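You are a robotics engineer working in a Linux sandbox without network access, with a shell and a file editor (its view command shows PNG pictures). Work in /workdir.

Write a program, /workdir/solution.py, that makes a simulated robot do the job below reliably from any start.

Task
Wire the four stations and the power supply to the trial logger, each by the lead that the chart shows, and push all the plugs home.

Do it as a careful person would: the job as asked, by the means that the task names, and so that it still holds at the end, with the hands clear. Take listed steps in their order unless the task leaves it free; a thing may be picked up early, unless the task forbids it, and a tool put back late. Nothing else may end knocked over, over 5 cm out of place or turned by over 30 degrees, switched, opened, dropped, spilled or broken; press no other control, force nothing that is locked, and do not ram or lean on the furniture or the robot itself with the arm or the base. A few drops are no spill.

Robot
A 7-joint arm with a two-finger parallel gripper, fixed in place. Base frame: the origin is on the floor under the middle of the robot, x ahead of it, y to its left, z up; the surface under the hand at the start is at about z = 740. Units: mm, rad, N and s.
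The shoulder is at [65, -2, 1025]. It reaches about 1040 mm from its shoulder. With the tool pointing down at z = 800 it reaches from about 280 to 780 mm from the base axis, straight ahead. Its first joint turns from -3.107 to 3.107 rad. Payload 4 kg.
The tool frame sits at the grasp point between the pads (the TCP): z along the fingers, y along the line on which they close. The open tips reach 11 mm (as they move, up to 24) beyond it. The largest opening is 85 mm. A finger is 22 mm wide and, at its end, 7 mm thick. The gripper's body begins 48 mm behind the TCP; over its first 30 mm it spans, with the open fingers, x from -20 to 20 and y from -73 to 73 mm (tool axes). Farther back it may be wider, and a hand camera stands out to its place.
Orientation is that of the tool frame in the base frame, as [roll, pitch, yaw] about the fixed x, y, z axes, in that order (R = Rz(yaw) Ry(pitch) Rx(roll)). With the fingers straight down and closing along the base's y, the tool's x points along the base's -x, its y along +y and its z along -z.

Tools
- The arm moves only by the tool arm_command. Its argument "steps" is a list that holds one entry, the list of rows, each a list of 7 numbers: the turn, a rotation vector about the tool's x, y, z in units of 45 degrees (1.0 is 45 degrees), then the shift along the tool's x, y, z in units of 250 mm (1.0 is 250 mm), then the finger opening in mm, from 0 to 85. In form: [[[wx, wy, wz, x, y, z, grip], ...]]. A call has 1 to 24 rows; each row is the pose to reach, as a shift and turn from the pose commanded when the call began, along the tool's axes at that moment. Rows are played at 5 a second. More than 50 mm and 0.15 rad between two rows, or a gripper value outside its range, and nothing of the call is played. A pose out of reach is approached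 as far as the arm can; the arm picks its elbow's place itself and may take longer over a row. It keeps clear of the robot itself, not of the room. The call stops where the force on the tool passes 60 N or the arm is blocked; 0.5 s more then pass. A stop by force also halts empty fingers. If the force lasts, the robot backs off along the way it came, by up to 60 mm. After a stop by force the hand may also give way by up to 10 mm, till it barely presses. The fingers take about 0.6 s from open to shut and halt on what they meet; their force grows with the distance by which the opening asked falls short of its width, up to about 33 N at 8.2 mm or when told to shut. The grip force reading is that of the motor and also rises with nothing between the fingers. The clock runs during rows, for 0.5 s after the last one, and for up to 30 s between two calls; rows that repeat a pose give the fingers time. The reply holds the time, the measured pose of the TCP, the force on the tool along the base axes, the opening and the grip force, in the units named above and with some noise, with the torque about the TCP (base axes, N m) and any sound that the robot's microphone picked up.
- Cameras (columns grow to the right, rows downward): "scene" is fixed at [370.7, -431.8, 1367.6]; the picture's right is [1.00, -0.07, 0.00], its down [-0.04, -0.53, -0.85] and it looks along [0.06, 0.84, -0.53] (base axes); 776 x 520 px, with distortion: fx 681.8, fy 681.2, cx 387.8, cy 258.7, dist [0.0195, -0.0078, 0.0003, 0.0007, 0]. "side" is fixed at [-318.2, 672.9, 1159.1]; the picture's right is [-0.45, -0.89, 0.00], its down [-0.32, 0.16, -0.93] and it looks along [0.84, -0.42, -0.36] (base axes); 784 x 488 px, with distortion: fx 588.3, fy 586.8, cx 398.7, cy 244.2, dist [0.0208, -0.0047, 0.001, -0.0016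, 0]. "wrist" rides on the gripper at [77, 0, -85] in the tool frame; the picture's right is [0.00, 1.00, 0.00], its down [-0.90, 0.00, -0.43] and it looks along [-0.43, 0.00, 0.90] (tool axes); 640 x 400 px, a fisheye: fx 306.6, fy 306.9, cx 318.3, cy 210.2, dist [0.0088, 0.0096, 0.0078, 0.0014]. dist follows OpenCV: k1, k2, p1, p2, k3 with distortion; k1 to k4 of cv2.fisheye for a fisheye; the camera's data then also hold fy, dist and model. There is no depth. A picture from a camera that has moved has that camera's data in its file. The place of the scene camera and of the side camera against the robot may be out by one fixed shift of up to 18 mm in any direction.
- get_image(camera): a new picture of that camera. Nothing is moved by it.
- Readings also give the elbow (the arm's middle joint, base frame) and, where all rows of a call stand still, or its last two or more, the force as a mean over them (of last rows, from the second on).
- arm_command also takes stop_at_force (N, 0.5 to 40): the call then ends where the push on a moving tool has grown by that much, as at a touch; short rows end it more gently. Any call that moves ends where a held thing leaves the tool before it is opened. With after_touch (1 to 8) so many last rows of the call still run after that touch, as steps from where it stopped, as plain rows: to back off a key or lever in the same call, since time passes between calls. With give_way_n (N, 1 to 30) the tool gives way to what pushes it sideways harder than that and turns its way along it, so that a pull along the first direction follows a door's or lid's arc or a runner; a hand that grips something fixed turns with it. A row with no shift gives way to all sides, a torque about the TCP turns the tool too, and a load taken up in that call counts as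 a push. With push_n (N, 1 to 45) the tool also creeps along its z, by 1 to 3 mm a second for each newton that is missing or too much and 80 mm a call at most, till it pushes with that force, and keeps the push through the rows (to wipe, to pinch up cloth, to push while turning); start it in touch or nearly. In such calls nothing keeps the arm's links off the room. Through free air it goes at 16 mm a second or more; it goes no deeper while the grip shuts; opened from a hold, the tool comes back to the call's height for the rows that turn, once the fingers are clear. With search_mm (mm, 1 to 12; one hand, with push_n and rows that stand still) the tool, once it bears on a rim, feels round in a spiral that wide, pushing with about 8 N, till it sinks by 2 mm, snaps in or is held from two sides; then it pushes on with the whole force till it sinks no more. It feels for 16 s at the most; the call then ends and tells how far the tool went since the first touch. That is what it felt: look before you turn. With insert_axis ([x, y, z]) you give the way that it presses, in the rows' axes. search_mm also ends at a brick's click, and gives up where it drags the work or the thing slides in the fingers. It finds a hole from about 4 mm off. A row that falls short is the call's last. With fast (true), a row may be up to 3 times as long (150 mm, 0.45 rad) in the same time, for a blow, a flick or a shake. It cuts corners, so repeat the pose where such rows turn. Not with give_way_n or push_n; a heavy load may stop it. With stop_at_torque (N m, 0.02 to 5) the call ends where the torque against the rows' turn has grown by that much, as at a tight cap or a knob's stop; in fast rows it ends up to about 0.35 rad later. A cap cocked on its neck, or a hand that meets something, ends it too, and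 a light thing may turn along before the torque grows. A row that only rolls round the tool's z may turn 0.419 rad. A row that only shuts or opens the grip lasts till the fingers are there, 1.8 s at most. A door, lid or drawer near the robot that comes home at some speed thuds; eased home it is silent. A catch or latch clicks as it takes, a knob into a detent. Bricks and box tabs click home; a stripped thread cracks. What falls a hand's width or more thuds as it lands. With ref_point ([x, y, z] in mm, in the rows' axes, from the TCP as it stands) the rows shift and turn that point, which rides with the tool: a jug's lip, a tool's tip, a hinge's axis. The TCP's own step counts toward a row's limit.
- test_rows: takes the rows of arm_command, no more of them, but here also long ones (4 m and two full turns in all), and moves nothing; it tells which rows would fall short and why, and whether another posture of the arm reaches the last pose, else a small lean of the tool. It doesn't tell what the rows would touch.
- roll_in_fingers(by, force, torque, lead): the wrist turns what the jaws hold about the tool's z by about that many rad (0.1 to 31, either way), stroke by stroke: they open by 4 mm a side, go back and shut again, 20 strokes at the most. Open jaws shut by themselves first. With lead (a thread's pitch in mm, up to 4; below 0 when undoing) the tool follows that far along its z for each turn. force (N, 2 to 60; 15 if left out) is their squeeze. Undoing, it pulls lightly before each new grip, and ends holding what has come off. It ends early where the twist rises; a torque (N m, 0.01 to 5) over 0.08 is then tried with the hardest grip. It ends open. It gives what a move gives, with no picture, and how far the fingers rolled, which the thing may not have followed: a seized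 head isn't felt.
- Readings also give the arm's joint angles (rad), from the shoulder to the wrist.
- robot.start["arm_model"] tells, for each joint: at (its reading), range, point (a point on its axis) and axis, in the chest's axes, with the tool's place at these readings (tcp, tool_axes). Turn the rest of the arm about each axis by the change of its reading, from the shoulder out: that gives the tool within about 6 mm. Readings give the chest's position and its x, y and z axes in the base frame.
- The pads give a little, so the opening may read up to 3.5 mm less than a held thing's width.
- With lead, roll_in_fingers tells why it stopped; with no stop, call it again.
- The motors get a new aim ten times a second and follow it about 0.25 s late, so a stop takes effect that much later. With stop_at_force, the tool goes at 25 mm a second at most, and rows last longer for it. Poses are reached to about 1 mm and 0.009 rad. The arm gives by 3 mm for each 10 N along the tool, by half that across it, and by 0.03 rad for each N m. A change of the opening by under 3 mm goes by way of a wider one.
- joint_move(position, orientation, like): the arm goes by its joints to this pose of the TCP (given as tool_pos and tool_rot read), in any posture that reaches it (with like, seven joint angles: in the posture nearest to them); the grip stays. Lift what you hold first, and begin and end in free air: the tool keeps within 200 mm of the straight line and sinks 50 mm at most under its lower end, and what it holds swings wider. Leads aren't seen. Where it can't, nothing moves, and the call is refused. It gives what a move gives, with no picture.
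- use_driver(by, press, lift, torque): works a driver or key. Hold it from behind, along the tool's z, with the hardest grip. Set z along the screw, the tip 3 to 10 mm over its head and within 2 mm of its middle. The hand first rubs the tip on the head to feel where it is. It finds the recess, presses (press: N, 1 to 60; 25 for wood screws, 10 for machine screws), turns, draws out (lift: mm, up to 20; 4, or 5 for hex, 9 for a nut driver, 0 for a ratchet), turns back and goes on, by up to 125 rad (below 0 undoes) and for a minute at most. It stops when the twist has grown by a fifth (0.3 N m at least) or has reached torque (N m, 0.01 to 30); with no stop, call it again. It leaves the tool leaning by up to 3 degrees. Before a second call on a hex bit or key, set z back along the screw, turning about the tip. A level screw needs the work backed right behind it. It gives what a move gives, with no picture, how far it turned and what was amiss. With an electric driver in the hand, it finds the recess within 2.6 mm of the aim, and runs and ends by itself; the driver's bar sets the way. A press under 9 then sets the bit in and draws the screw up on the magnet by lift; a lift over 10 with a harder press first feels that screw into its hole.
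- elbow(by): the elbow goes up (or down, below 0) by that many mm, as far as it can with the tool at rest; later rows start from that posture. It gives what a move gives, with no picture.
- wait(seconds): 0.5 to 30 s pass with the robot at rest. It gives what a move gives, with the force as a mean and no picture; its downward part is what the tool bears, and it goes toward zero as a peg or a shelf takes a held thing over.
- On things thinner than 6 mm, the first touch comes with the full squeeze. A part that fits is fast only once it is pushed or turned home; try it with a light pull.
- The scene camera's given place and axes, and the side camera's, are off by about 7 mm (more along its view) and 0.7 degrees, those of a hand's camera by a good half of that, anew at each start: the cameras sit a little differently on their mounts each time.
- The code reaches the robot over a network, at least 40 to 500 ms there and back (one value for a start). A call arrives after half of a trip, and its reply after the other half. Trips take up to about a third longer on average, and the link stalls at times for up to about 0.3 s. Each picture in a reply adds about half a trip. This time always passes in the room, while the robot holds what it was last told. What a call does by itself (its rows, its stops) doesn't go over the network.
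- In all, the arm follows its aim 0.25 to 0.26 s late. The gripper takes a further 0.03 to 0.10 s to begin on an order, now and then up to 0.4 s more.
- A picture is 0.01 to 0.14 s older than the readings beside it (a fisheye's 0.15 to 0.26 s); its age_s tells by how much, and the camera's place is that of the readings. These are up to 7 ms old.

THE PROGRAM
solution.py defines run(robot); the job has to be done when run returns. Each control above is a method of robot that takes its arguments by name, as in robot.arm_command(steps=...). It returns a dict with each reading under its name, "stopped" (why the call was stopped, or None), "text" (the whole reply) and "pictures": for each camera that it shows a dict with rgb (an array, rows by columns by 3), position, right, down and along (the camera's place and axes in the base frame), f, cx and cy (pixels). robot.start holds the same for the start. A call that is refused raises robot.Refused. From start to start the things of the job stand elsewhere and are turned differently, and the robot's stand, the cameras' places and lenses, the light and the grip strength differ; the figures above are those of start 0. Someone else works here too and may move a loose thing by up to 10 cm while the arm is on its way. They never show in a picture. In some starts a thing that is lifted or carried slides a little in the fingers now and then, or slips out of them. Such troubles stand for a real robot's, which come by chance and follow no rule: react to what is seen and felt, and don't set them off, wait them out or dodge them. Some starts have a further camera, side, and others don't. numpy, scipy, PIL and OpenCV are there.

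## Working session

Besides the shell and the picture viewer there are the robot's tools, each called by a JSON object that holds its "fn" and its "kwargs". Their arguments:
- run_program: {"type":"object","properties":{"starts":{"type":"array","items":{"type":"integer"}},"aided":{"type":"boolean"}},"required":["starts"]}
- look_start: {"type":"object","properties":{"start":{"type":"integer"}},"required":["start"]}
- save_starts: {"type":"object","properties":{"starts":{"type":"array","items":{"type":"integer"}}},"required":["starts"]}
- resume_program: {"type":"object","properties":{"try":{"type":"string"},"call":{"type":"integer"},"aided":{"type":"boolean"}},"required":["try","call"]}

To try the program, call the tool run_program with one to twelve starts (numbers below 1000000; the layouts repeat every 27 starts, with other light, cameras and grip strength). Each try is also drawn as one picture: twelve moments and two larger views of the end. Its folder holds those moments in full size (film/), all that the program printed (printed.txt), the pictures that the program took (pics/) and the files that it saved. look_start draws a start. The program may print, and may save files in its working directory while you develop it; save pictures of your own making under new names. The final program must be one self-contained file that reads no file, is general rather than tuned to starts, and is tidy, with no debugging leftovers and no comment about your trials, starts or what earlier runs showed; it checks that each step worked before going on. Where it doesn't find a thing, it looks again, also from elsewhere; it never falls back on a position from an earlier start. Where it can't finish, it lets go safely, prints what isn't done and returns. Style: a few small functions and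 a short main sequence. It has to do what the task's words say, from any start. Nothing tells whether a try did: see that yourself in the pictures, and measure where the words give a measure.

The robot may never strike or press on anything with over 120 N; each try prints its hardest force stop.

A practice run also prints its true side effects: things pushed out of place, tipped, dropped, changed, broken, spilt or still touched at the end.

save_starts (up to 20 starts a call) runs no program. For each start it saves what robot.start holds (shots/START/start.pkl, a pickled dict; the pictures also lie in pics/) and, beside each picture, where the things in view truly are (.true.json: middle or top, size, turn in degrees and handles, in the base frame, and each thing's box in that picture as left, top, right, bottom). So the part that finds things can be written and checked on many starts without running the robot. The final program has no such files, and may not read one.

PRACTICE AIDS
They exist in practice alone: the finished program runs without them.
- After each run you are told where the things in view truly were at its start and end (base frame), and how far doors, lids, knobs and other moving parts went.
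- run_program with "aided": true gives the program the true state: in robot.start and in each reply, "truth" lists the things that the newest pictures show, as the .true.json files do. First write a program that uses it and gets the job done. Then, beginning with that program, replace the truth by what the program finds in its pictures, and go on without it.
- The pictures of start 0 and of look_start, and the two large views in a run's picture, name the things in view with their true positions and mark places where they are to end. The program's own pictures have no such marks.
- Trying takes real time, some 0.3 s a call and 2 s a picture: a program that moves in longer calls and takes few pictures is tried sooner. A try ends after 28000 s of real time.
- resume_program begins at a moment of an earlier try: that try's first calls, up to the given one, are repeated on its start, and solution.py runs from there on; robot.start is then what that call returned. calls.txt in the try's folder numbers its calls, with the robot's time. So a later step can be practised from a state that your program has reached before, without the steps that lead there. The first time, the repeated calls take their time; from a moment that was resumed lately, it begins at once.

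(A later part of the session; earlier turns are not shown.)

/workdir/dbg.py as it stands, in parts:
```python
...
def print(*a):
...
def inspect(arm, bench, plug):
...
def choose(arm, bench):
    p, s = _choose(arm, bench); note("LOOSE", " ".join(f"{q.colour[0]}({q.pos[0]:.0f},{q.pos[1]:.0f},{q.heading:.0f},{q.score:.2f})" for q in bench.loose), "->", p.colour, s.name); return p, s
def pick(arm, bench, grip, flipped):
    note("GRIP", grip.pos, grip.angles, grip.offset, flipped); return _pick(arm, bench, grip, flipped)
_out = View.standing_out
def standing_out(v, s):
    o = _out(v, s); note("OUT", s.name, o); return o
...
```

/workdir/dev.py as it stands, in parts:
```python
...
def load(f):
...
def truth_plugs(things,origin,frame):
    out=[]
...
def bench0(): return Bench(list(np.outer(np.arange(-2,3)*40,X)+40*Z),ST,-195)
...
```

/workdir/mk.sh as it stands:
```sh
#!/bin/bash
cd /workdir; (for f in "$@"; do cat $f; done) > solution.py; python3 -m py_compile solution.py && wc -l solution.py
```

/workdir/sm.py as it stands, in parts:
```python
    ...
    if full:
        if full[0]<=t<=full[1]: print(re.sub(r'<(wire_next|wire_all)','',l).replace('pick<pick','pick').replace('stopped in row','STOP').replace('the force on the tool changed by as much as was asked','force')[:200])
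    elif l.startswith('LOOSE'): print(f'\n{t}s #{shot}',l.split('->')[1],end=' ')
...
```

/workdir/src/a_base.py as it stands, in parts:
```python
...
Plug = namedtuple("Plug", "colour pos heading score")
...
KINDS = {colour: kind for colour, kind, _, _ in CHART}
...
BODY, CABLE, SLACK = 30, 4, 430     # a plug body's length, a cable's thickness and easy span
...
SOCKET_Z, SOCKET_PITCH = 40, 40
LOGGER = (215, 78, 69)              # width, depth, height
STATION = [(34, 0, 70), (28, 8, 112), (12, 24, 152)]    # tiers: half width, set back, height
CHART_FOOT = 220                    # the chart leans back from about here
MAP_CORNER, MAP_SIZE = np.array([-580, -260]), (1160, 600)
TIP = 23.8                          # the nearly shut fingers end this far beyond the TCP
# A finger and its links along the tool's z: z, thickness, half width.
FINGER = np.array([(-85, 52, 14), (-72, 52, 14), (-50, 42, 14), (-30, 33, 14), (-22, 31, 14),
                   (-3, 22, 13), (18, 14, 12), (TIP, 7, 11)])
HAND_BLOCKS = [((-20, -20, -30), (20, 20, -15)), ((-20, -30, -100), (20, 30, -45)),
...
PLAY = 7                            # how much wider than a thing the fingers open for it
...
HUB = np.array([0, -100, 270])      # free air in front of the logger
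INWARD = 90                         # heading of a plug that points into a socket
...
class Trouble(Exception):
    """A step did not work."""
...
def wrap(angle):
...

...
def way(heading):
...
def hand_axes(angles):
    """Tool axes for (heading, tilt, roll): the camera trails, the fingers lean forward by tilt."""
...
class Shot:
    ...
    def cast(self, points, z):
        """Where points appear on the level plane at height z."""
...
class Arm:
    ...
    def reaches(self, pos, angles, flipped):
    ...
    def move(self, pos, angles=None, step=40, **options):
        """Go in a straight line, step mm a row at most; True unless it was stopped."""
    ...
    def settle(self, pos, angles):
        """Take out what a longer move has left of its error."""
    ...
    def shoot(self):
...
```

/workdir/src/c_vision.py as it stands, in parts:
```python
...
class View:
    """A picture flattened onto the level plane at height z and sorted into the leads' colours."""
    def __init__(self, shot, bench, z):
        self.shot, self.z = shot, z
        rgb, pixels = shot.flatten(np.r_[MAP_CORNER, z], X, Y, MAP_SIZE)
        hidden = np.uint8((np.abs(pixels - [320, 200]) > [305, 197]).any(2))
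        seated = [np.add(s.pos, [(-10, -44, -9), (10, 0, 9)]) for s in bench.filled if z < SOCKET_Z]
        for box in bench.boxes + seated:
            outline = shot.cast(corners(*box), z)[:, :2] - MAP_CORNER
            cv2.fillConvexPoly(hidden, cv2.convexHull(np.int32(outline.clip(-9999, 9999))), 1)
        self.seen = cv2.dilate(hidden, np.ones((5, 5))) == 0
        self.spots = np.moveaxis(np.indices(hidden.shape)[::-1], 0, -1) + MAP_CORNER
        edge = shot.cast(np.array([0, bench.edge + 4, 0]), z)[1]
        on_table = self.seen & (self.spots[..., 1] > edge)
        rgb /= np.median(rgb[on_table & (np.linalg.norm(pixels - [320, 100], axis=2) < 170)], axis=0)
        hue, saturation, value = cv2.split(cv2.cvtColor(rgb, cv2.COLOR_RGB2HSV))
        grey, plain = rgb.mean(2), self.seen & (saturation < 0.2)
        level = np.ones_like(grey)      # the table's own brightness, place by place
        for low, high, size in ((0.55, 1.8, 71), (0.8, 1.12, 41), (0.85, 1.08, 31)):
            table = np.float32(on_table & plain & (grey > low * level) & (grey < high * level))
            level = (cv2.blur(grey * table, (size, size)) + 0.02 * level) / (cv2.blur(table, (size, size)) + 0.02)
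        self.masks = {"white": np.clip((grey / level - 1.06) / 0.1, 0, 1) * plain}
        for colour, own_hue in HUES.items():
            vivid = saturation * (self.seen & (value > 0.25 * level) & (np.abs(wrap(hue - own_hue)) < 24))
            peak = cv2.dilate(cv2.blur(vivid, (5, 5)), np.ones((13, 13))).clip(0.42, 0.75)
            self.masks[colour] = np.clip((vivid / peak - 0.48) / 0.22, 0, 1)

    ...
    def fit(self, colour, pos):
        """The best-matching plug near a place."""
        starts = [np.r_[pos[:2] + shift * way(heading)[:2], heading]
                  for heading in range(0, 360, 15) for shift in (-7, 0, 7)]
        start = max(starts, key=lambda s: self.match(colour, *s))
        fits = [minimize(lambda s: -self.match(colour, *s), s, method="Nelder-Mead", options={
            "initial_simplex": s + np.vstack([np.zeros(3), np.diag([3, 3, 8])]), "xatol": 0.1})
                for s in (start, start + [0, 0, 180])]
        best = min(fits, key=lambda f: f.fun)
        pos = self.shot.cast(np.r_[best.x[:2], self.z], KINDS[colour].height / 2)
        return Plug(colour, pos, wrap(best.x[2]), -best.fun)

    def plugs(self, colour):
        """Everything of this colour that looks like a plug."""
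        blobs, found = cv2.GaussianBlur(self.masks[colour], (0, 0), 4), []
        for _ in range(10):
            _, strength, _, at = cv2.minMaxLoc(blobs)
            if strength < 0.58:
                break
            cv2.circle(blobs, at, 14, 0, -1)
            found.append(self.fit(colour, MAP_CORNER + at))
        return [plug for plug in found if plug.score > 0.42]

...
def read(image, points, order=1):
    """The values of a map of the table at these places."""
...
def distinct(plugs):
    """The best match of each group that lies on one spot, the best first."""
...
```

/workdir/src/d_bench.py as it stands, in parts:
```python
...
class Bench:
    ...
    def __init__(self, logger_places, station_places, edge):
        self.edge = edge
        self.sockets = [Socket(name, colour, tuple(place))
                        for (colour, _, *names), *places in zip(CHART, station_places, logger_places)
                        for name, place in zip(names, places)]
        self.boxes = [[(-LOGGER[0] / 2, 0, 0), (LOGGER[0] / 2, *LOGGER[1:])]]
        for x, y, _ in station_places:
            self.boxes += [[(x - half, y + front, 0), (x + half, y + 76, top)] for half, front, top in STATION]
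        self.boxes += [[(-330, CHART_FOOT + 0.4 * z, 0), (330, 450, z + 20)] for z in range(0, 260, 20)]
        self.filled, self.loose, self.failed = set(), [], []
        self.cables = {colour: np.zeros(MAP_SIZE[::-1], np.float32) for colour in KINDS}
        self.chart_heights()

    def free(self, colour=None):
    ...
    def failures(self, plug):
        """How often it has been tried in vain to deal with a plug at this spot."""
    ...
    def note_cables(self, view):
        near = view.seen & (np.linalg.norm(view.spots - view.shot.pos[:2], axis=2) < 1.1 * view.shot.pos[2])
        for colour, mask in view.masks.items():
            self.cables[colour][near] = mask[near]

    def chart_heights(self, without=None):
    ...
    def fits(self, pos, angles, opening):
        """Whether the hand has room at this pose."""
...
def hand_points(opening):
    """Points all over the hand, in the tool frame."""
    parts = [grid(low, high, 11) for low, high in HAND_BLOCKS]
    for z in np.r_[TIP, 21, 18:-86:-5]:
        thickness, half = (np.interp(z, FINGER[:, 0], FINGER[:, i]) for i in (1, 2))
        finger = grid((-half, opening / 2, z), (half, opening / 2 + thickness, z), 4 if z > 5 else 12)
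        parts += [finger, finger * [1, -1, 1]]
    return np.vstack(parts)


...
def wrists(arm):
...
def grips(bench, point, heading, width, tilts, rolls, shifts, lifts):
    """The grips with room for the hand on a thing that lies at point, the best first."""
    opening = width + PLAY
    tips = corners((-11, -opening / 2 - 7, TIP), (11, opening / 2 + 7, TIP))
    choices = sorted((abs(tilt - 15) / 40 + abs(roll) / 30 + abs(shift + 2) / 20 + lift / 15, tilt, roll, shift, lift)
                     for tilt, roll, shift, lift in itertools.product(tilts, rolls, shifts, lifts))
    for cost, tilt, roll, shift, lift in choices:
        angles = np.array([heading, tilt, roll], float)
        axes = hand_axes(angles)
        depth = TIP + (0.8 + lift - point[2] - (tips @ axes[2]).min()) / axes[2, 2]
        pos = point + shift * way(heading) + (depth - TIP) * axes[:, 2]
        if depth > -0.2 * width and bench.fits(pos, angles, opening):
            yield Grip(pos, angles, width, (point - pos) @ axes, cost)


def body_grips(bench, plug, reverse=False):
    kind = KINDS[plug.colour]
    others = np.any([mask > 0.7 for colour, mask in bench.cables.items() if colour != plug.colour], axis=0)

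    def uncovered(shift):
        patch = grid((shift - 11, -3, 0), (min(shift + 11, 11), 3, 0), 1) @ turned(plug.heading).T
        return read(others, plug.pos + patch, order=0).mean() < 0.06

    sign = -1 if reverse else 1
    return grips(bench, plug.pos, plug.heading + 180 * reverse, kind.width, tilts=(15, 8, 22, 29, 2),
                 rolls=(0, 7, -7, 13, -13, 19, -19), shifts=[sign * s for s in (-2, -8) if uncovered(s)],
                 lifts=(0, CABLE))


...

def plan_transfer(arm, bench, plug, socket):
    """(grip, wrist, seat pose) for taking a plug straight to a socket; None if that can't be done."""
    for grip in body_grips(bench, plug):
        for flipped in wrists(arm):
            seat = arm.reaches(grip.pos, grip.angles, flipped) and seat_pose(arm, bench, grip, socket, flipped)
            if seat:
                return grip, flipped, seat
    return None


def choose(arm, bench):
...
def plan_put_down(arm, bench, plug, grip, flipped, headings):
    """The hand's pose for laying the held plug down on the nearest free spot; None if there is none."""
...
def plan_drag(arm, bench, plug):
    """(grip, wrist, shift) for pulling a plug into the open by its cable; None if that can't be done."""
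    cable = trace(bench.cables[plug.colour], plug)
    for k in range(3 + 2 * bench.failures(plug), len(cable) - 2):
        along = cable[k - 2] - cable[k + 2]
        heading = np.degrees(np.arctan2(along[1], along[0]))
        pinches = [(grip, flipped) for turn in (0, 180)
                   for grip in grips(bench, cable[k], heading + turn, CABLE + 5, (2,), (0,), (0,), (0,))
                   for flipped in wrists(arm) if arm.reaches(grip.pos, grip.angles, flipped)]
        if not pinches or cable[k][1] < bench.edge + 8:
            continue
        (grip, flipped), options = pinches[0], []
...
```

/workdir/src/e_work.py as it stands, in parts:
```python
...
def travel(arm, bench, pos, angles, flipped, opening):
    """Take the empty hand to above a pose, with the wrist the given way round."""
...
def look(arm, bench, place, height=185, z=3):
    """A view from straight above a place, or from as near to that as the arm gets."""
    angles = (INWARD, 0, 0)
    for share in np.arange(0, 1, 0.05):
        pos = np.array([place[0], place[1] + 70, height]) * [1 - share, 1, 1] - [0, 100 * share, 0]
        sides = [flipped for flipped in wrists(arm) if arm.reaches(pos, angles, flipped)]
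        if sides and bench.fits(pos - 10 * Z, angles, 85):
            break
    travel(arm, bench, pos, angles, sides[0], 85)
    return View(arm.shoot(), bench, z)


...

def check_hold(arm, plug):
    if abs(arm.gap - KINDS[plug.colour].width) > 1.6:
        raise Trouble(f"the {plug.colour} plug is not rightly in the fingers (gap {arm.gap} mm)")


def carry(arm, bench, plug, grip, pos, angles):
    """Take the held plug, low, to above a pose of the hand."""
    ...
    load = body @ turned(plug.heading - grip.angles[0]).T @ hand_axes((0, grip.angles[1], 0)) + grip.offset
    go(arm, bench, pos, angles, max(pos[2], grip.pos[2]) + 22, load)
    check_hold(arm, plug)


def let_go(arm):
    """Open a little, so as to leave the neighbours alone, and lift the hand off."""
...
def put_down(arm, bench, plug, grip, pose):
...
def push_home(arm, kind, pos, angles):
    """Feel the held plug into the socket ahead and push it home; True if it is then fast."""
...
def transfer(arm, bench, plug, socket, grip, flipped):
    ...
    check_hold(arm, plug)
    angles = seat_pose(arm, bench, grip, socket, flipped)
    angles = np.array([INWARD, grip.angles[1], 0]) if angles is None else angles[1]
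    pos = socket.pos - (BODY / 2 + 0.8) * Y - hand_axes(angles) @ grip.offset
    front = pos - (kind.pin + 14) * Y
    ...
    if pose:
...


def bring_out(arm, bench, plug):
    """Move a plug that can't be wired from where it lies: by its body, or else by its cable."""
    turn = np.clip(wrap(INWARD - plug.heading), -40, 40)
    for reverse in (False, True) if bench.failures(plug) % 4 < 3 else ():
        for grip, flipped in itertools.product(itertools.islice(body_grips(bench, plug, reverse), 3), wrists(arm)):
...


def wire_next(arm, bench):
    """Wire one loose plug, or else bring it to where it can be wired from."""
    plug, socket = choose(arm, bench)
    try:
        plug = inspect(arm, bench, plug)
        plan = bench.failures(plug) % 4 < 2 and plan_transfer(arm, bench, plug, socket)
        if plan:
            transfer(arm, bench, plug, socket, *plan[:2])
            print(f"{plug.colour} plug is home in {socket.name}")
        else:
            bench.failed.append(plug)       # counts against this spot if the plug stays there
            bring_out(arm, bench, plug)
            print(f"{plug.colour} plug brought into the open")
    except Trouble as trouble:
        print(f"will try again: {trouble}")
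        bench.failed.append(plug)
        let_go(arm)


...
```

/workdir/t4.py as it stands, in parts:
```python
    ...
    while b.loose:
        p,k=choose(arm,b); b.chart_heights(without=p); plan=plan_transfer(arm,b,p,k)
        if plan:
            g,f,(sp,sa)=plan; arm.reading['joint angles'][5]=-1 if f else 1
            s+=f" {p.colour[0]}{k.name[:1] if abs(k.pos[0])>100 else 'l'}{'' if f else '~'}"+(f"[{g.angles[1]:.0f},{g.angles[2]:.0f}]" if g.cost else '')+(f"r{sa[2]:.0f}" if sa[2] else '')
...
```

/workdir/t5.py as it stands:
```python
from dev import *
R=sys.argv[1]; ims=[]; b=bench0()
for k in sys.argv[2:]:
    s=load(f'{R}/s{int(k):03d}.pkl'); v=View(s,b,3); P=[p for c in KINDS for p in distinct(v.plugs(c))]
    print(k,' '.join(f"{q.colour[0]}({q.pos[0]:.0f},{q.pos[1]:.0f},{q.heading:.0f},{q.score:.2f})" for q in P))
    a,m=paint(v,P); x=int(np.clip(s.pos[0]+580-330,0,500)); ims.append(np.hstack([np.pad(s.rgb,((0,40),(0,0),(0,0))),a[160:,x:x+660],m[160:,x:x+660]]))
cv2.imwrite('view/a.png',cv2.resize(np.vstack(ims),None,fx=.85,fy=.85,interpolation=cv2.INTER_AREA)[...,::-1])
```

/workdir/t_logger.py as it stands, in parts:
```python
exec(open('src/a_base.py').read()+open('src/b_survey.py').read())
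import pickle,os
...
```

View /workdir/view/a.png

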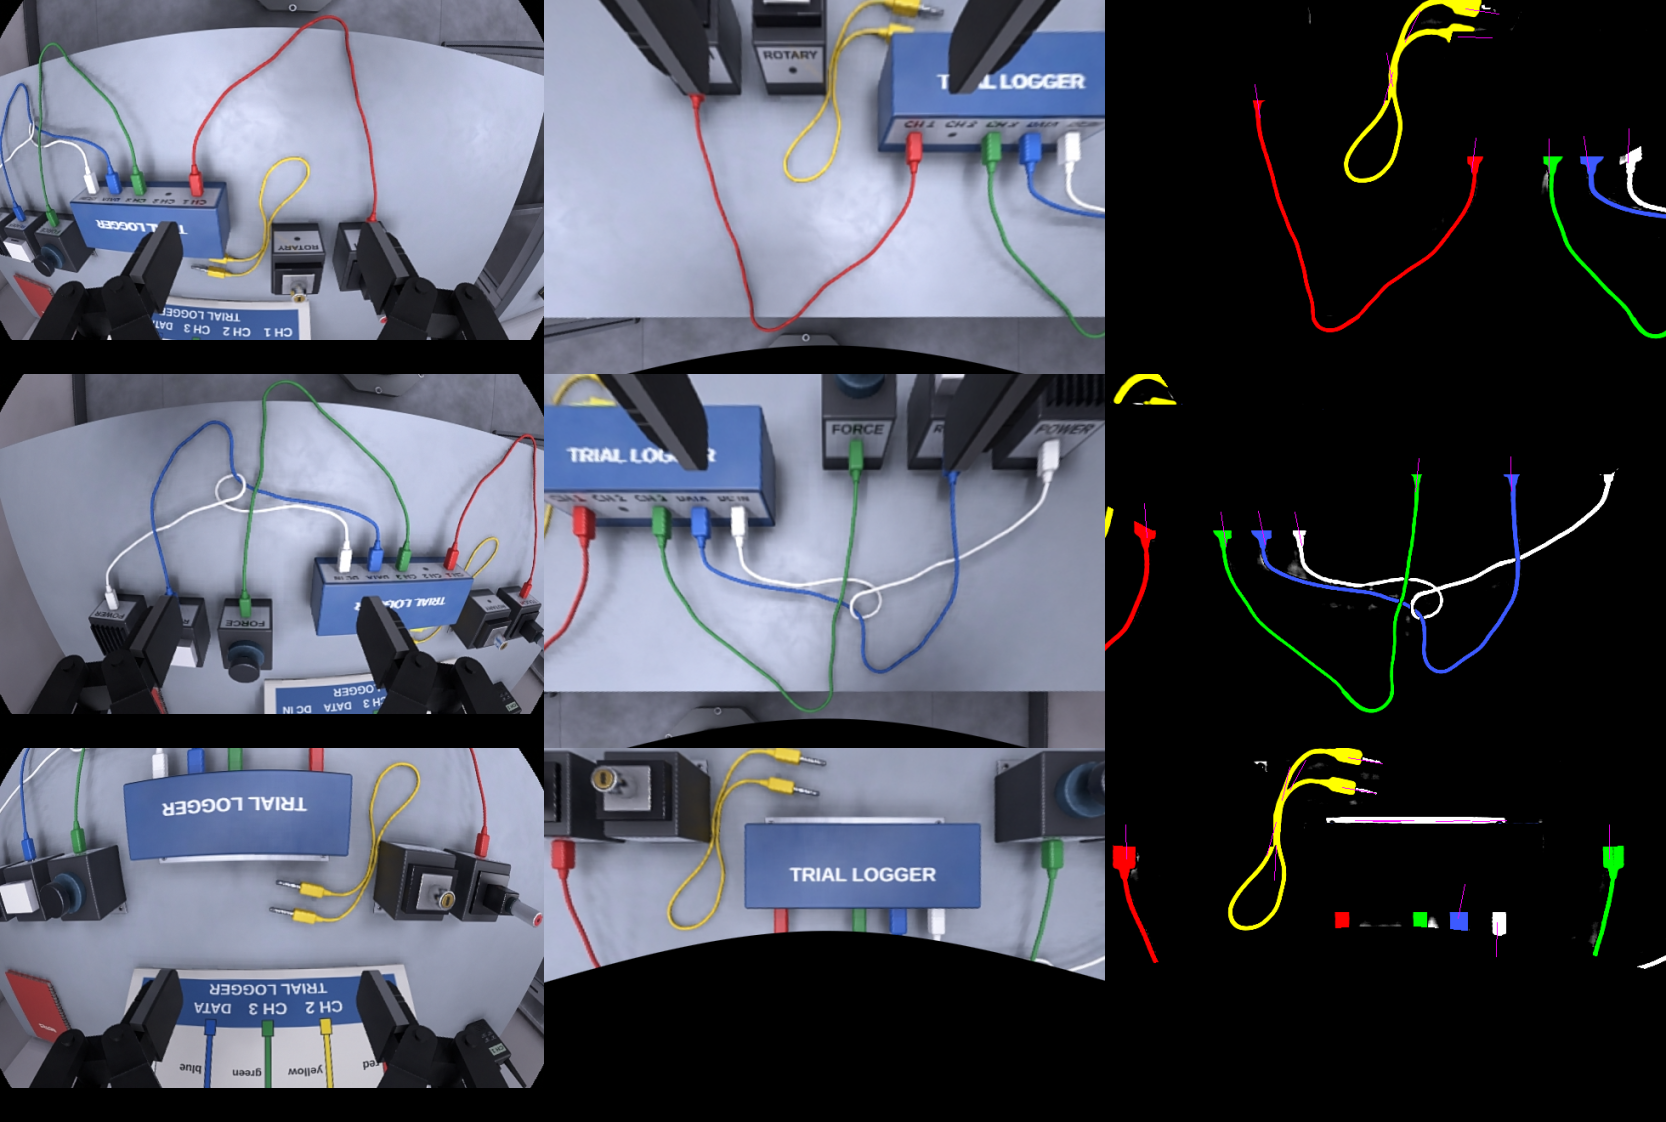

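```bash
cd /workdir && python3 - <<'E'
import re
def sub(f,a,b):
    s=open(f).read(); assert s.count(a)==1,(f,a,s.count(a)); open(f,'w').write(s.replace(a,b))
sub('src/a_base.py','''FINGER = np.array([(-85, 52, 14), (-72, 52, 14), (-50, 42, 14), (-30, 33, 14), (-22, 31, 14),
                   (-3, 22, 13), (18, 14, 12), (TIP, 7, 11)])''','''FINGER = np.array([(-85, 52, 14), (-72, 52, 14), (-50, 44, 14), (-32, 37, 14), (-20, 28, 14),
                   (-8, 16, 13), (14, 14, 12), (18, 12, 12), (19.5, 7, 11), (TIP, 7, 11)])''')
sub('src/d_bench.py','np.r_[TIP, 21, 18:-86:-5]','np.r_[TIP, 21, 18.5:-86:-5]')
sub('src/c_vision.py','''        pos = self.shot.cast(np.r_[best.x[:2], self.z], KINDS[colour].height / 2)
        return Plug(colour, pos, wrap(best.x[2]), -best.fun)
''','''        pos, heading = np.r_[best.x[:2], self.z], wrap(best.x[2])
        runs_on = read(self.masks[colour], pos + np.outer(np.arange(29, 45), way(heading))).mean()
        return Plug(colour, self.shot.cast(pos, KINDS[colour].height / 2), heading, -best.fun - 0.3 * runs_on)
''')
sub('src/c_vision.py','''        for _ in range(10):
            _, strength''','''        blobs[self.spots[..., 1] > CHART_FOOT - 55 * (colour in ("white", "blue"))] = 0    # the chart's colours
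        for _ in range(25):
            _, strength''')
sub('src/c_vision.py','on_table = self.seen & (self.spots[..., 1] > edge)','on_table = self.seen & (self.spots[..., 1] > edge) & (self.spots[..., 1] < CHART_FOOT)')
sub('src/d_bench.py','depth > -0.2 * width and','depth > -1.3 and')
sub('src/d_bench.py','rolls=(0, 7, -7, 13, -13, 19, -19)','rolls=(0, 7, -7, 13, -13)')
sub('src/e_work.py','''    angles = (INWARD, 0, 0)
    for share in np.arange(0, 1, 0.05):
        pos = np.array([place[0], place[1] + 70, height]) * [1 - share, 1, 1] - [0, 100 * share, 0]
        sides = [flipped for flipped in wrists(arm) if arm.reaches(pos, angles, flipped)]
        if sides and bench.fits(pos - 10 * Z, angles, 85):
            break
    travel(arm, bench, pos, angles, sides[0], 85)
    return View(arm.shoot(), bench, z)
''','''    for share, flipped, turn in itertools.product(np.linspace(0, 1, 21), wrists(arm), (0, -45, 45, -90, 90)):
        angles = (INWARD + turn, 0, 0)
        pos = np.r_[(1 - share) * np.array(place[:2]) + share * HUB[:2], height] + 70 * way(angles[0])
        if arm.reaches(pos, angles, flipped) and bench.fits(pos - 10 * Z, angles, 85):
            travel(arm, bench, pos, angles, flipped, 85)
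            return View(arm.shoot(), bench, z)
    raise Trouble("the camera can't be brought over the table")
''')
E
cat > t8.py <<'E'
# score the plug finder against the truth on saved shots
from dev import *
from multiprocessing import Pool
def one(f):
    d=pickle.load(open(f,'rb'))
    if not d['who'].startswith('look') or 'check' in d['who'] or not d['truth']: return []
    s=load(f); b=bench0(); T=truth_plugs(d['truth'],d['origin'],d['frame'])
    b.filled={k for k in b.sockets for c,p,h in T if np.linalg.norm(p-k.pos+15*Y)<12}
    v=View(s,b,3); out=[]
    for c in KINDS:
        if not b.free(c): continue
        P=distinct(v.plugs(c)); L=[(p,h) for cc,p,h in T if cc==c and p[2]<25]
        for q in P:
            e=min([np.linalg.norm(q.pos-p) for p,h in L],default=99)
            out.append(('T' if e<14 else 'F',round(q.score,2),c,q.pos[:2].round().tolist(),round(np.linalg.norm(q.pos[:2]-s.pos[:2])),f[5:]))
        for p,h in L:
            if np.linalg.norm(p[:2]-s.pos[:2])<200 and all(np.linalg.norm(q.pos-p)>14 for q in P): out.append(('M',0,c,p[:2].round().tolist(),round(np.linalg.norm(p[:2]-s.pos[:2])),f[5:]))
    return out
if __name__=='__main__':
    R=sum(Pool(os.cpu_count()).map(one,sorted(sum([glob.glob(a+'/s0*.pkl') for a in sys.argv[1:]],[]))),[])
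    print('true',len([r for r in R if r[0]=='T']))
    for r in sorted([r for r in R if r[0]=='T' and r[4]<230],key=lambda r:r[1])[:10]: print(r)
    F=sorted([r for r in R if r[0]=='F'],key=lambda r:-r[1]); print('false',len(F))
    for r in F[:14]: print(r)
    for r in [r for r in R if r[0]=='M'][:10]: print(r)
E
nproc; time python3 t8.py runs/009_start0 runs/010_*; python3 t4.py
```

```text
2
true 903
('T', np.float64(0.5), 'yellow', [-133.0, -29.0], 137, '010_start19/s044.pkl')
('T', np.float64(0.51), 'yellow', [-134.0, -29.0], 135, '010_start19/s038.pkl')
('T', np.float64(0.51), 'yellow', [-136.0, -29.0], 209, '010_start19/s040.pkl')
('T', np.float64(0.52), 'yellow', [-133.0, -29.0], 135, '010_start19/s041.pkl')
('T', np.float64(0.52), 'green', [-43.0, -156.0], 125, '010_start3/s016.pkl')
('T', np.float64(0.53), 'yellow', [-187.0, 30.0], 215, '009_start0/s024.pkl')
('T', np.float64(0.6), 'yellow', [-128.0, -12.0], 212, '010_start19/s040.pkl')
('T', np.float64(0.61), 'yellow', [-125.0, -11.0], 113, '010_start19/s043.pkl')
('T', np.float64(0.61), 'yellow', [-134.0, -29.0], 131, '010_start19/s047.pkl')
('T', np.float64(0.61), 'yellow', [-126.0, -11.0], 151, '010_start19/s047.pkl')
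false 182
('F', np.float64(0.86), 'red', [46.0, -102.0], 223, '010_start17/s029.pkl')
('F', np.float64(0.79), 'red', [45.0, -101.0], 148, '010_start17/s031.pkl')
('F', np.float64(0.67), 'red', [-330.0, -6.0], 421, '010_start3/s025.pkl')
('F', np.float64(0.67), 'white', [-79.0, 93.0], 52, '010_start3/s040.pkl')
('F', np.float64(0.64), 'red', [-339.0, -6.0], 431, '010_start3/s013.pkl')
('F', np.float64(0.64), 'red', [-311.0, -11.0], 502, '010_start3/s017.pkl')
('F', np.float64(0.64), 'white', [76.0, 93.0], 130, '010_start3/s040.pkl')
('F', np.float64(0.58), 'red', [-299.0, -12.0], 492, '010_start3/s014.pkl')
('F', np.float64(0.58), 'red', [-306.0, -11.0], 497, '010_start3/s020.pkl')
('F', np.float64(0.58), 'red', [-306.0, -12.0], 496, '010_start3/s032.pkl')
('F', np.float64(0.57), 'red', [-306.0, -12.0], 496, '010_start3/s023.pkl')
('F', np.float64(0.57), 'red', [-306.0, -12.0], 495, '010_start3/s026.pkl')
('F', np.float64(0.56), 'red', [-299.0, -12.0], 487, '010_start3/s012.pkl')
('F', np.float64(0.56), 'red', [-305.0, -12.0], 497, '010_start3/s029.pkl')
('M', 0, 'blue', [51.0, -168.0], 194, '009_start0/s012.pkl')
('M', 0, 'blue', [53.0, -132.0], 166, '009_start0/s012.pkl')
('M', 0, 'blue', [51.0, -168.0], 197, '009_start0/s015.pkl')
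('M', 0, 'blue', [53.0, -132.0], 165, '009_start0/s015.pkl')
('M', 0, 'blue', [44.0, -162.0], 111, '010_start17/s013.pkl')
('M', 0, 'blue', [40.0, -126.0], 79, '010_start17/s013.pkl')
('M', 0, 'blue', [43.0, -162.0], 73, '010_start17/s016.pkl')
('M', 0, 'red', [41.0, -87.0], 140, '010_start17/s031.pkl')
('M', 0, 'blue', [120.0, -157.0], 109, '010_start19/s013.pkl')
('M', 0, 'blue', [128.0, -123.0], 74, '010_start19/s013.pkl')
0 2s  wl wP[8,13] bR bl gF~ gl~ rT~ **rC(-72,-32,-4)00 yl~ **yR(-189,35,-10)00
1 2s  wP wl bR bl gF~ gl~ rT~ rl~[22,-7] yl~[8,0] **yR(-199,40,-10)00
2 2s  wPr10 **wD(95,-31,-168)00 bR bl gF rT gl **rC(-40,-27,6)00 yl yR[15,-13]
3 2s  wP wl bR bl gF~r10 gl~ **rT(-75,-8,-68)00 rl~[8,0] yl~ **yR(-203,48,16)00
4 1s  wP wl bR bl gF gl~ rT~ rl~ yl~ yR~[22,-7]
5 2s  wPr10 wl bR[22,0] bl gF~r10 gl~ rT~ rl~[15,-13] yl~ **yR(-177,30,-10)01
6 1s  wPr10 wl bR bl gF rl gl **rT(-28,-31,-5)00 yl yR[15,-7]
7 2s  wPr18 **wD(66,-31,171)00 bR[22,0] bl gF gl rT **rC(-62,-33,5)00 yl[2,0] yR[2,0]r18
8 2s  wP wl[8,13] bR bl gF~ gl~ rT~ **rC(-64,-36,-2)00 yl~ yR~[15,-13]
9 2s  wl wP[15,13]r10 bR bl gF~r18 gl~ rT~ **rC(-57,-27,-9)00 yl~ **yR(-174,35,2)00
10 2s  wl wP[15,7]r10 bR bl gF gl rT **rC(-64,-28,7)00 yl yR[15,-13]
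11 2s  wP wl bR[15,-7] bl gF~ rT~[8,-7] gl~ **rC(-41,-11,-10)00 yl~ **yR(-214,43,10)00
12 2s  wP wl[15,13] bR bl gF~ rl~ gl~ **rT(-16,-30,-8)00 yl~ yR~[15,-13]
13 2s  wPr10 wl bR bl gF gl rT **rC(-79,-37,-6)01 yl yR~[8,-13]
14 1s  wP wl bR bl gF~ gl~ rT~[22,0] rl~ yl~ yR~[22,-7]
15 1s  wP wl[8,13] bR bl gF~ gl~ rT~[15,-7] rl~ yl~ yR~[8,-13]
16 2s  wP **wD(97,-31,-146)01 bR bl gF~ gl~ rT~ **rC(-91,-27,-3)00 yl~[8,0] **yR(-185,40,-10)00
17 2s  wPr10 wl[22,7] bl bR gF~r18 gl~ rT~ **rC(-100,-29,-2)00 yl~[15,-7] **yR(-206,56,0)00
18 1s  wl **wP(5,-19,178)00 bR bl gF~ gl~ rT~ rl~ yl~ **yR(-206,47,6)00
19 1s  wP wl bR bl gF~ rT~ rl~ gl~ yR~ **yC(-38,-23,20)00
20 1s  wPr10 wl bR bl gF~r10 gl~ rT~ rl~ yl~ yR~[8,-7]
21 2s  wl wP[15,7] bR bl **gF(-172,-134,-11)00 gl~ rT~ rl~[15,-13] yR~ yl~[2,0]
22 2s  wP **wD(80,-23,-176)00 bR bl gF gl rT rl[15,-13] yl **yR(-157,36,-4)01
23 2s  wP wl[8,7] bR bl gF~ gl~ rT~ **rC(-46,-32,-11)00 yl~ **yR(-168,39,-4)00
24 2s  wP wl bR bl gF gl rT rl[15,-13] yl **yR(-201,43,5)00
25 2s  wP[22,0] wl bR bl gF~ gl~ rT~ rl~ yl~[15,-7] **yR(-183,44,-5)00
26 2s  wP[29,0] wl bR bl gF gl[8,0] rT rl yl **yR(-180,35,-9)00
real	2m15.099s
user	3m44.833s
sys	0m21.381s
```

```bash
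cd /workdir && python3 t5.py runs/010_start17 12 13 16
```

```text
12 r(-98,-43,0,0.89) r(-106,-76,-8,0.89) y(-203,7,3,0.91) y(-204,43,2,0.89) g(-131,-154,-14,0.90) g(-132,-116,-20,0.89) b(42,-127,171,0.86) b(47,-163,175,0.86) w(85,-52,159,0.78) w(72,-84,165,0.77)
13 r(-100,-43,-2,0.87) r(-108,-77,-10,0.84) y(-205,6,1,0.84) y(-206,43,2,0.82) g(-133,-116,-23,0.78) w(80,-52,162,0.92) w(67,-84,168,0.87)
16 r(-108,-76,-9,0.86) r(-100,-42,-1,0.85) y(-206,6,2,0.82) y(-206,43,2,0.81) y(-355,44,175,0.44) g(-132,-154,-16,0.79) g(-133,-116,-22,0.78) b(40,-127,172,0.92) w(75,-86,165,0.92) w(451,60,78,0.57)
```

View /workdir/view/a.png

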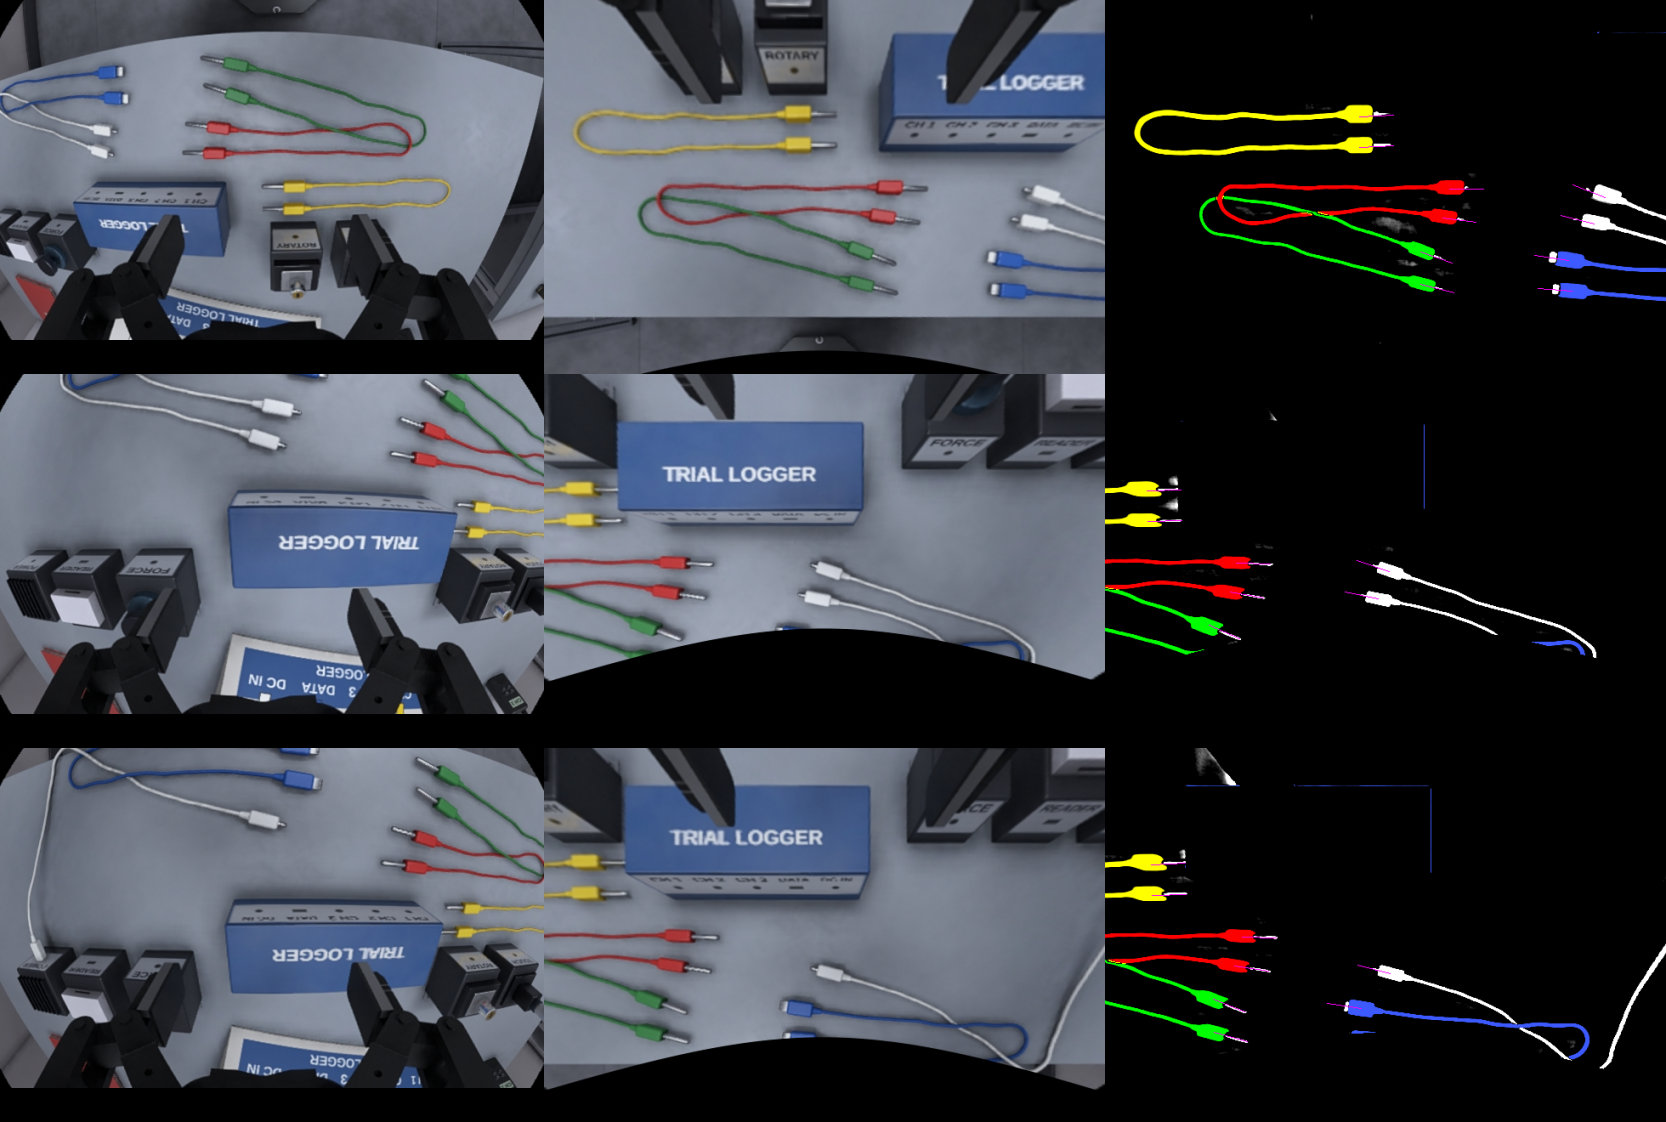

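```bash
cd /workdir && cat > ed.py <<'E'
def sub(f,a,b):
    f='/workdir/src/'+[n for n in __import__('os').listdir('/workdir/src') if n.startswith(f)][0]
    s=open(f).read(); assert s.count(a)==1,(f,a,s.count(a)); open(f,'w').write(s.replace(a,b))
def func(f,name,new):
    import re,os
    f='/workdir/src/'+[n for n in os.listdir('/workdir/src') if n.startswith(f)][0]
    s=open(f).read(); m=re.search(r'^def '+name+r'\(.*?(?=\n\n\n|\Z)',s,re.S|re.M); assert m,name
    open(f,'w').write(s[:m.start()]+new.strip('\n')+s[m.end():] if new else s[:m.start()]+s[m.end()+3:])
E
python3 - <<'E'
from ed import *
sub('c','''        self.spots = np.moveaxis(np.indices(hidden.shape)[::-1], 0, -1) + MAP_CORNER
''','''        self.spots = np.moveaxis(np.indices(hidden.shape)[::-1], 0, -1) + MAP_CORNER
        self.near = self.seen & (np.linalg.norm(self.spots - shot.pos[:2], axis=2) < 1.2 * shot.pos[2])
''')
sub('c','blobs, found = cv2.GaussianBlur(self.masks[colour], (0, 0), 4), []','blobs, found = cv2.GaussianBlur(self.masks[colour], (0, 0), 4) * self.near, []')
sub('d','''        near = view.seen & (np.linalg.norm(view.spots - view.shot.pos[:2], axis=2) < 1.1 * view.shot.pos[2])
        for colour, mask in view.masks.items():
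            self.cables[colour][near] = mask[near]
''','''        for colour, mask in view.masks.items():
            self.cables[colour][view.near] = mask[view.near]
''')
sub('d','''        self.boxes = [[(-LOGGER[0] / 2, 0, 0), (LOGGER[0] / 2, *LOGGER[1:])]]
''','''        self.boxes = [[(-width / 2, 0, 0), (width / 2, depth, top)] for width, depth, top in (LOGGER, FLANGE)]
''')
sub('a','''LOGGER = (215, 78, 69)              # width, depth, height
''','''LOGGER, FLANGE = (215, 78, 69), (176, 98, 2)    # width, depth, height of the logger and its foot
''')
for f in 'de':
    import glob
    n=glob.glob(f'src/{f}_*')[0]; s=open(n).read().replace('chart_heights','map_heights'); open(n,'w').write(s)
func('e','check_hold','''
def holds(arm, plug):
    return abs(arm.gap - KINDS[plug.colour].width) < 1.6


def pick_plug(arm, bench, plug, grip, flipped):
    grip = pick(arm, bench, grip, flipped)
    if not holds(arm, plug):
        raise Trouble(f"the {plug.colour} plug is not rightly in the fingers (gap {arm.gap} mm)")
    return grip
''')
sub('e','''max(pos[2], grip.pos[2]) + 22, load)
    check_hold(arm, plug)
''','''max(pos[2], grip.pos[2]) + 22, load)
''')
func('e','transfer','''
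def transfer(arm, bench, plug, socket, grip, flipped, angles):
    """Take a plug to its socket; if it won't go in, lay it down to be taken afresh."""
    kind = KINDS[plug.colour]
    grip = pick_plug(arm, bench, plug, grip, flipped)
    pos = socket.pos - (BODY / 2 + 0.8) * Y - hand_axes(angles) @ grip.offset
    front = pos - (kind.pin + 14) * Y
    carry(arm, bench, plug, grip, front, angles)
    if holds(arm, plug) and arm.move(front, angles, step=10, stop_at_force=8):
        arm.settle(front, angles)
        if holds(arm, plug) and push_home(arm, kind, pos, angles):
            bench.filled.add(socket)
            return let_go(arm)
    if arm.gap < 2:
        raise Trouble(f"the {plug.colour} plug slipped out of the fingers")
    held = plug._replace(pos=np.r_[arm.pos[:2], plug.pos[2]], heading=INWARD)
    grip = grip._replace(pos=arm.pos, angles=angles)
    pose = plan_put_down(arm, bench, held, grip, flipped, (INWARD, INWARD - 35, INWARD + 35))
    if pose:
        put_down(arm, bench, held, grip, pose)
    raise Trouble(f"the {plug.colour} plug did not go into {socket.name}")
''')
sub('e','''                pick(arm, bench, grip, flipped)
                check_hold(arm, plug)
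                return put_down(arm, bench, plug, grip, pose)
''','''                return put_down(arm, bench, plug, pick_plug(arm, bench, plug, grip, flipped), pose)
''')
sub('e','if bench.failures(plug) % 4 < 3 else ()','if bench.failures(plug) % 3 < 2 else ()')
func('e','wire_next','''
def wire_next(arm, bench):
    """Wire one loose plug, or else bring it to where it can be wired from."""
    plug, socket = choose(arm, bench)
    try:
        plug = inspect(arm, bench, plug)
        plan = bench.failures(plug) % 3 < 2 and plan_transfer(arm, bench, plug, socket)
        if plan:
            transfer(arm, bench, plug, socket, *plan)
            return print(f"{plug.colour} plug is home in {socket.name}")
        bring_out(arm, bench, plug)
        print(f"{plug.colour} plug brought into the open")
    except Trouble as trouble:
        print(f"will try again: {trouble}")
        let_go(arm)
    bench.failed.append(plug)       # counts against this spot if the plug is still there
''')
func('d','seat_pose','''
def seat_angles(arm, bench, grip, socket, flipped):
    """The hand's angles for pushing the plug in this grip home; None if none will do."""
    for roll in (0, 10, 18, 25, 32, -10, -18) if KINDS[socket.colour].round else (0,):
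        angles = (INWARD, grip.angles[1], roll)
        pos = seat(socket, grip, angles)
        if arm.reaches(pos, angles, flipped) and bench.fits(pos, angles, grip.width + PLAY):
            return angles
    return None
''')
sub('d','def seat_angles(','''def seat(socket, grip, angles):
    """Where the TCP is when the plug in this grip is home in the socket."""
    return socket.pos - (BODY / 2 + 0.8) * Y - hand_axes(angles) @ grip.offset


def seat_angles(''')
func('d','plan_transfer','''
def plan_transfer(arm, bench, plug, socket):
    """(grip, wrist, angles at the socket) for taking a plug straight there; None if that can't be done."""
    for grip in body_grips(bench, plug):
        for flipped in wrists(arm):
            angles = arm.reaches(grip.pos, grip.angles, flipped) and seat_angles(arm, bench, grip, socket, flipped)
            if angles:
                return grip, flipped, angles
    return None
''')
sub('e','pos = socket.pos - (BODY / 2 + 0.8) * Y - hand_axes(angles) @ grip.offset','pos = seat(socket, grip, angles)')
sub('d','range(3 + 2 * bench.failures(plug), len(cable) - 2)','range(3 + bench.failures(plug), len(cable) - 2)')
E
sed -i 's/chart_heights/map_heights/; s/g,f,(sp,sa)=plan/g,f,sa=plan/' t4.py; python3 t4.py | head -5; ./mk.sh src/*.py dbg.py
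```

```text
0 2s  wl wP[8,13] bR bl gF~ gl~ rT~ **rC(-72,-32,-4)00 yl~ **yR(-189,35,-10)00
1 1s  wP wl bR bl gF~ gl~ rT~ rl~[22,-7] yl~[8,0] **yR(-199,40,-10)00
2 1s  wPr10 **wD(95,-31,-168)00 bR bl gF rT gl **rC(-40,-27,6)00 yl yR[15,-13]
3 2s  wP wl bR bl gF~r10 gl~ **rT(-75,-8,-68)00 rl~[8,0] yl~ **yR(-203,48,16)00
4 1s  wP wl bR bl gF gl~ rT~ rl~ yl~ yR~[22,-7]
1017 solution.py
```

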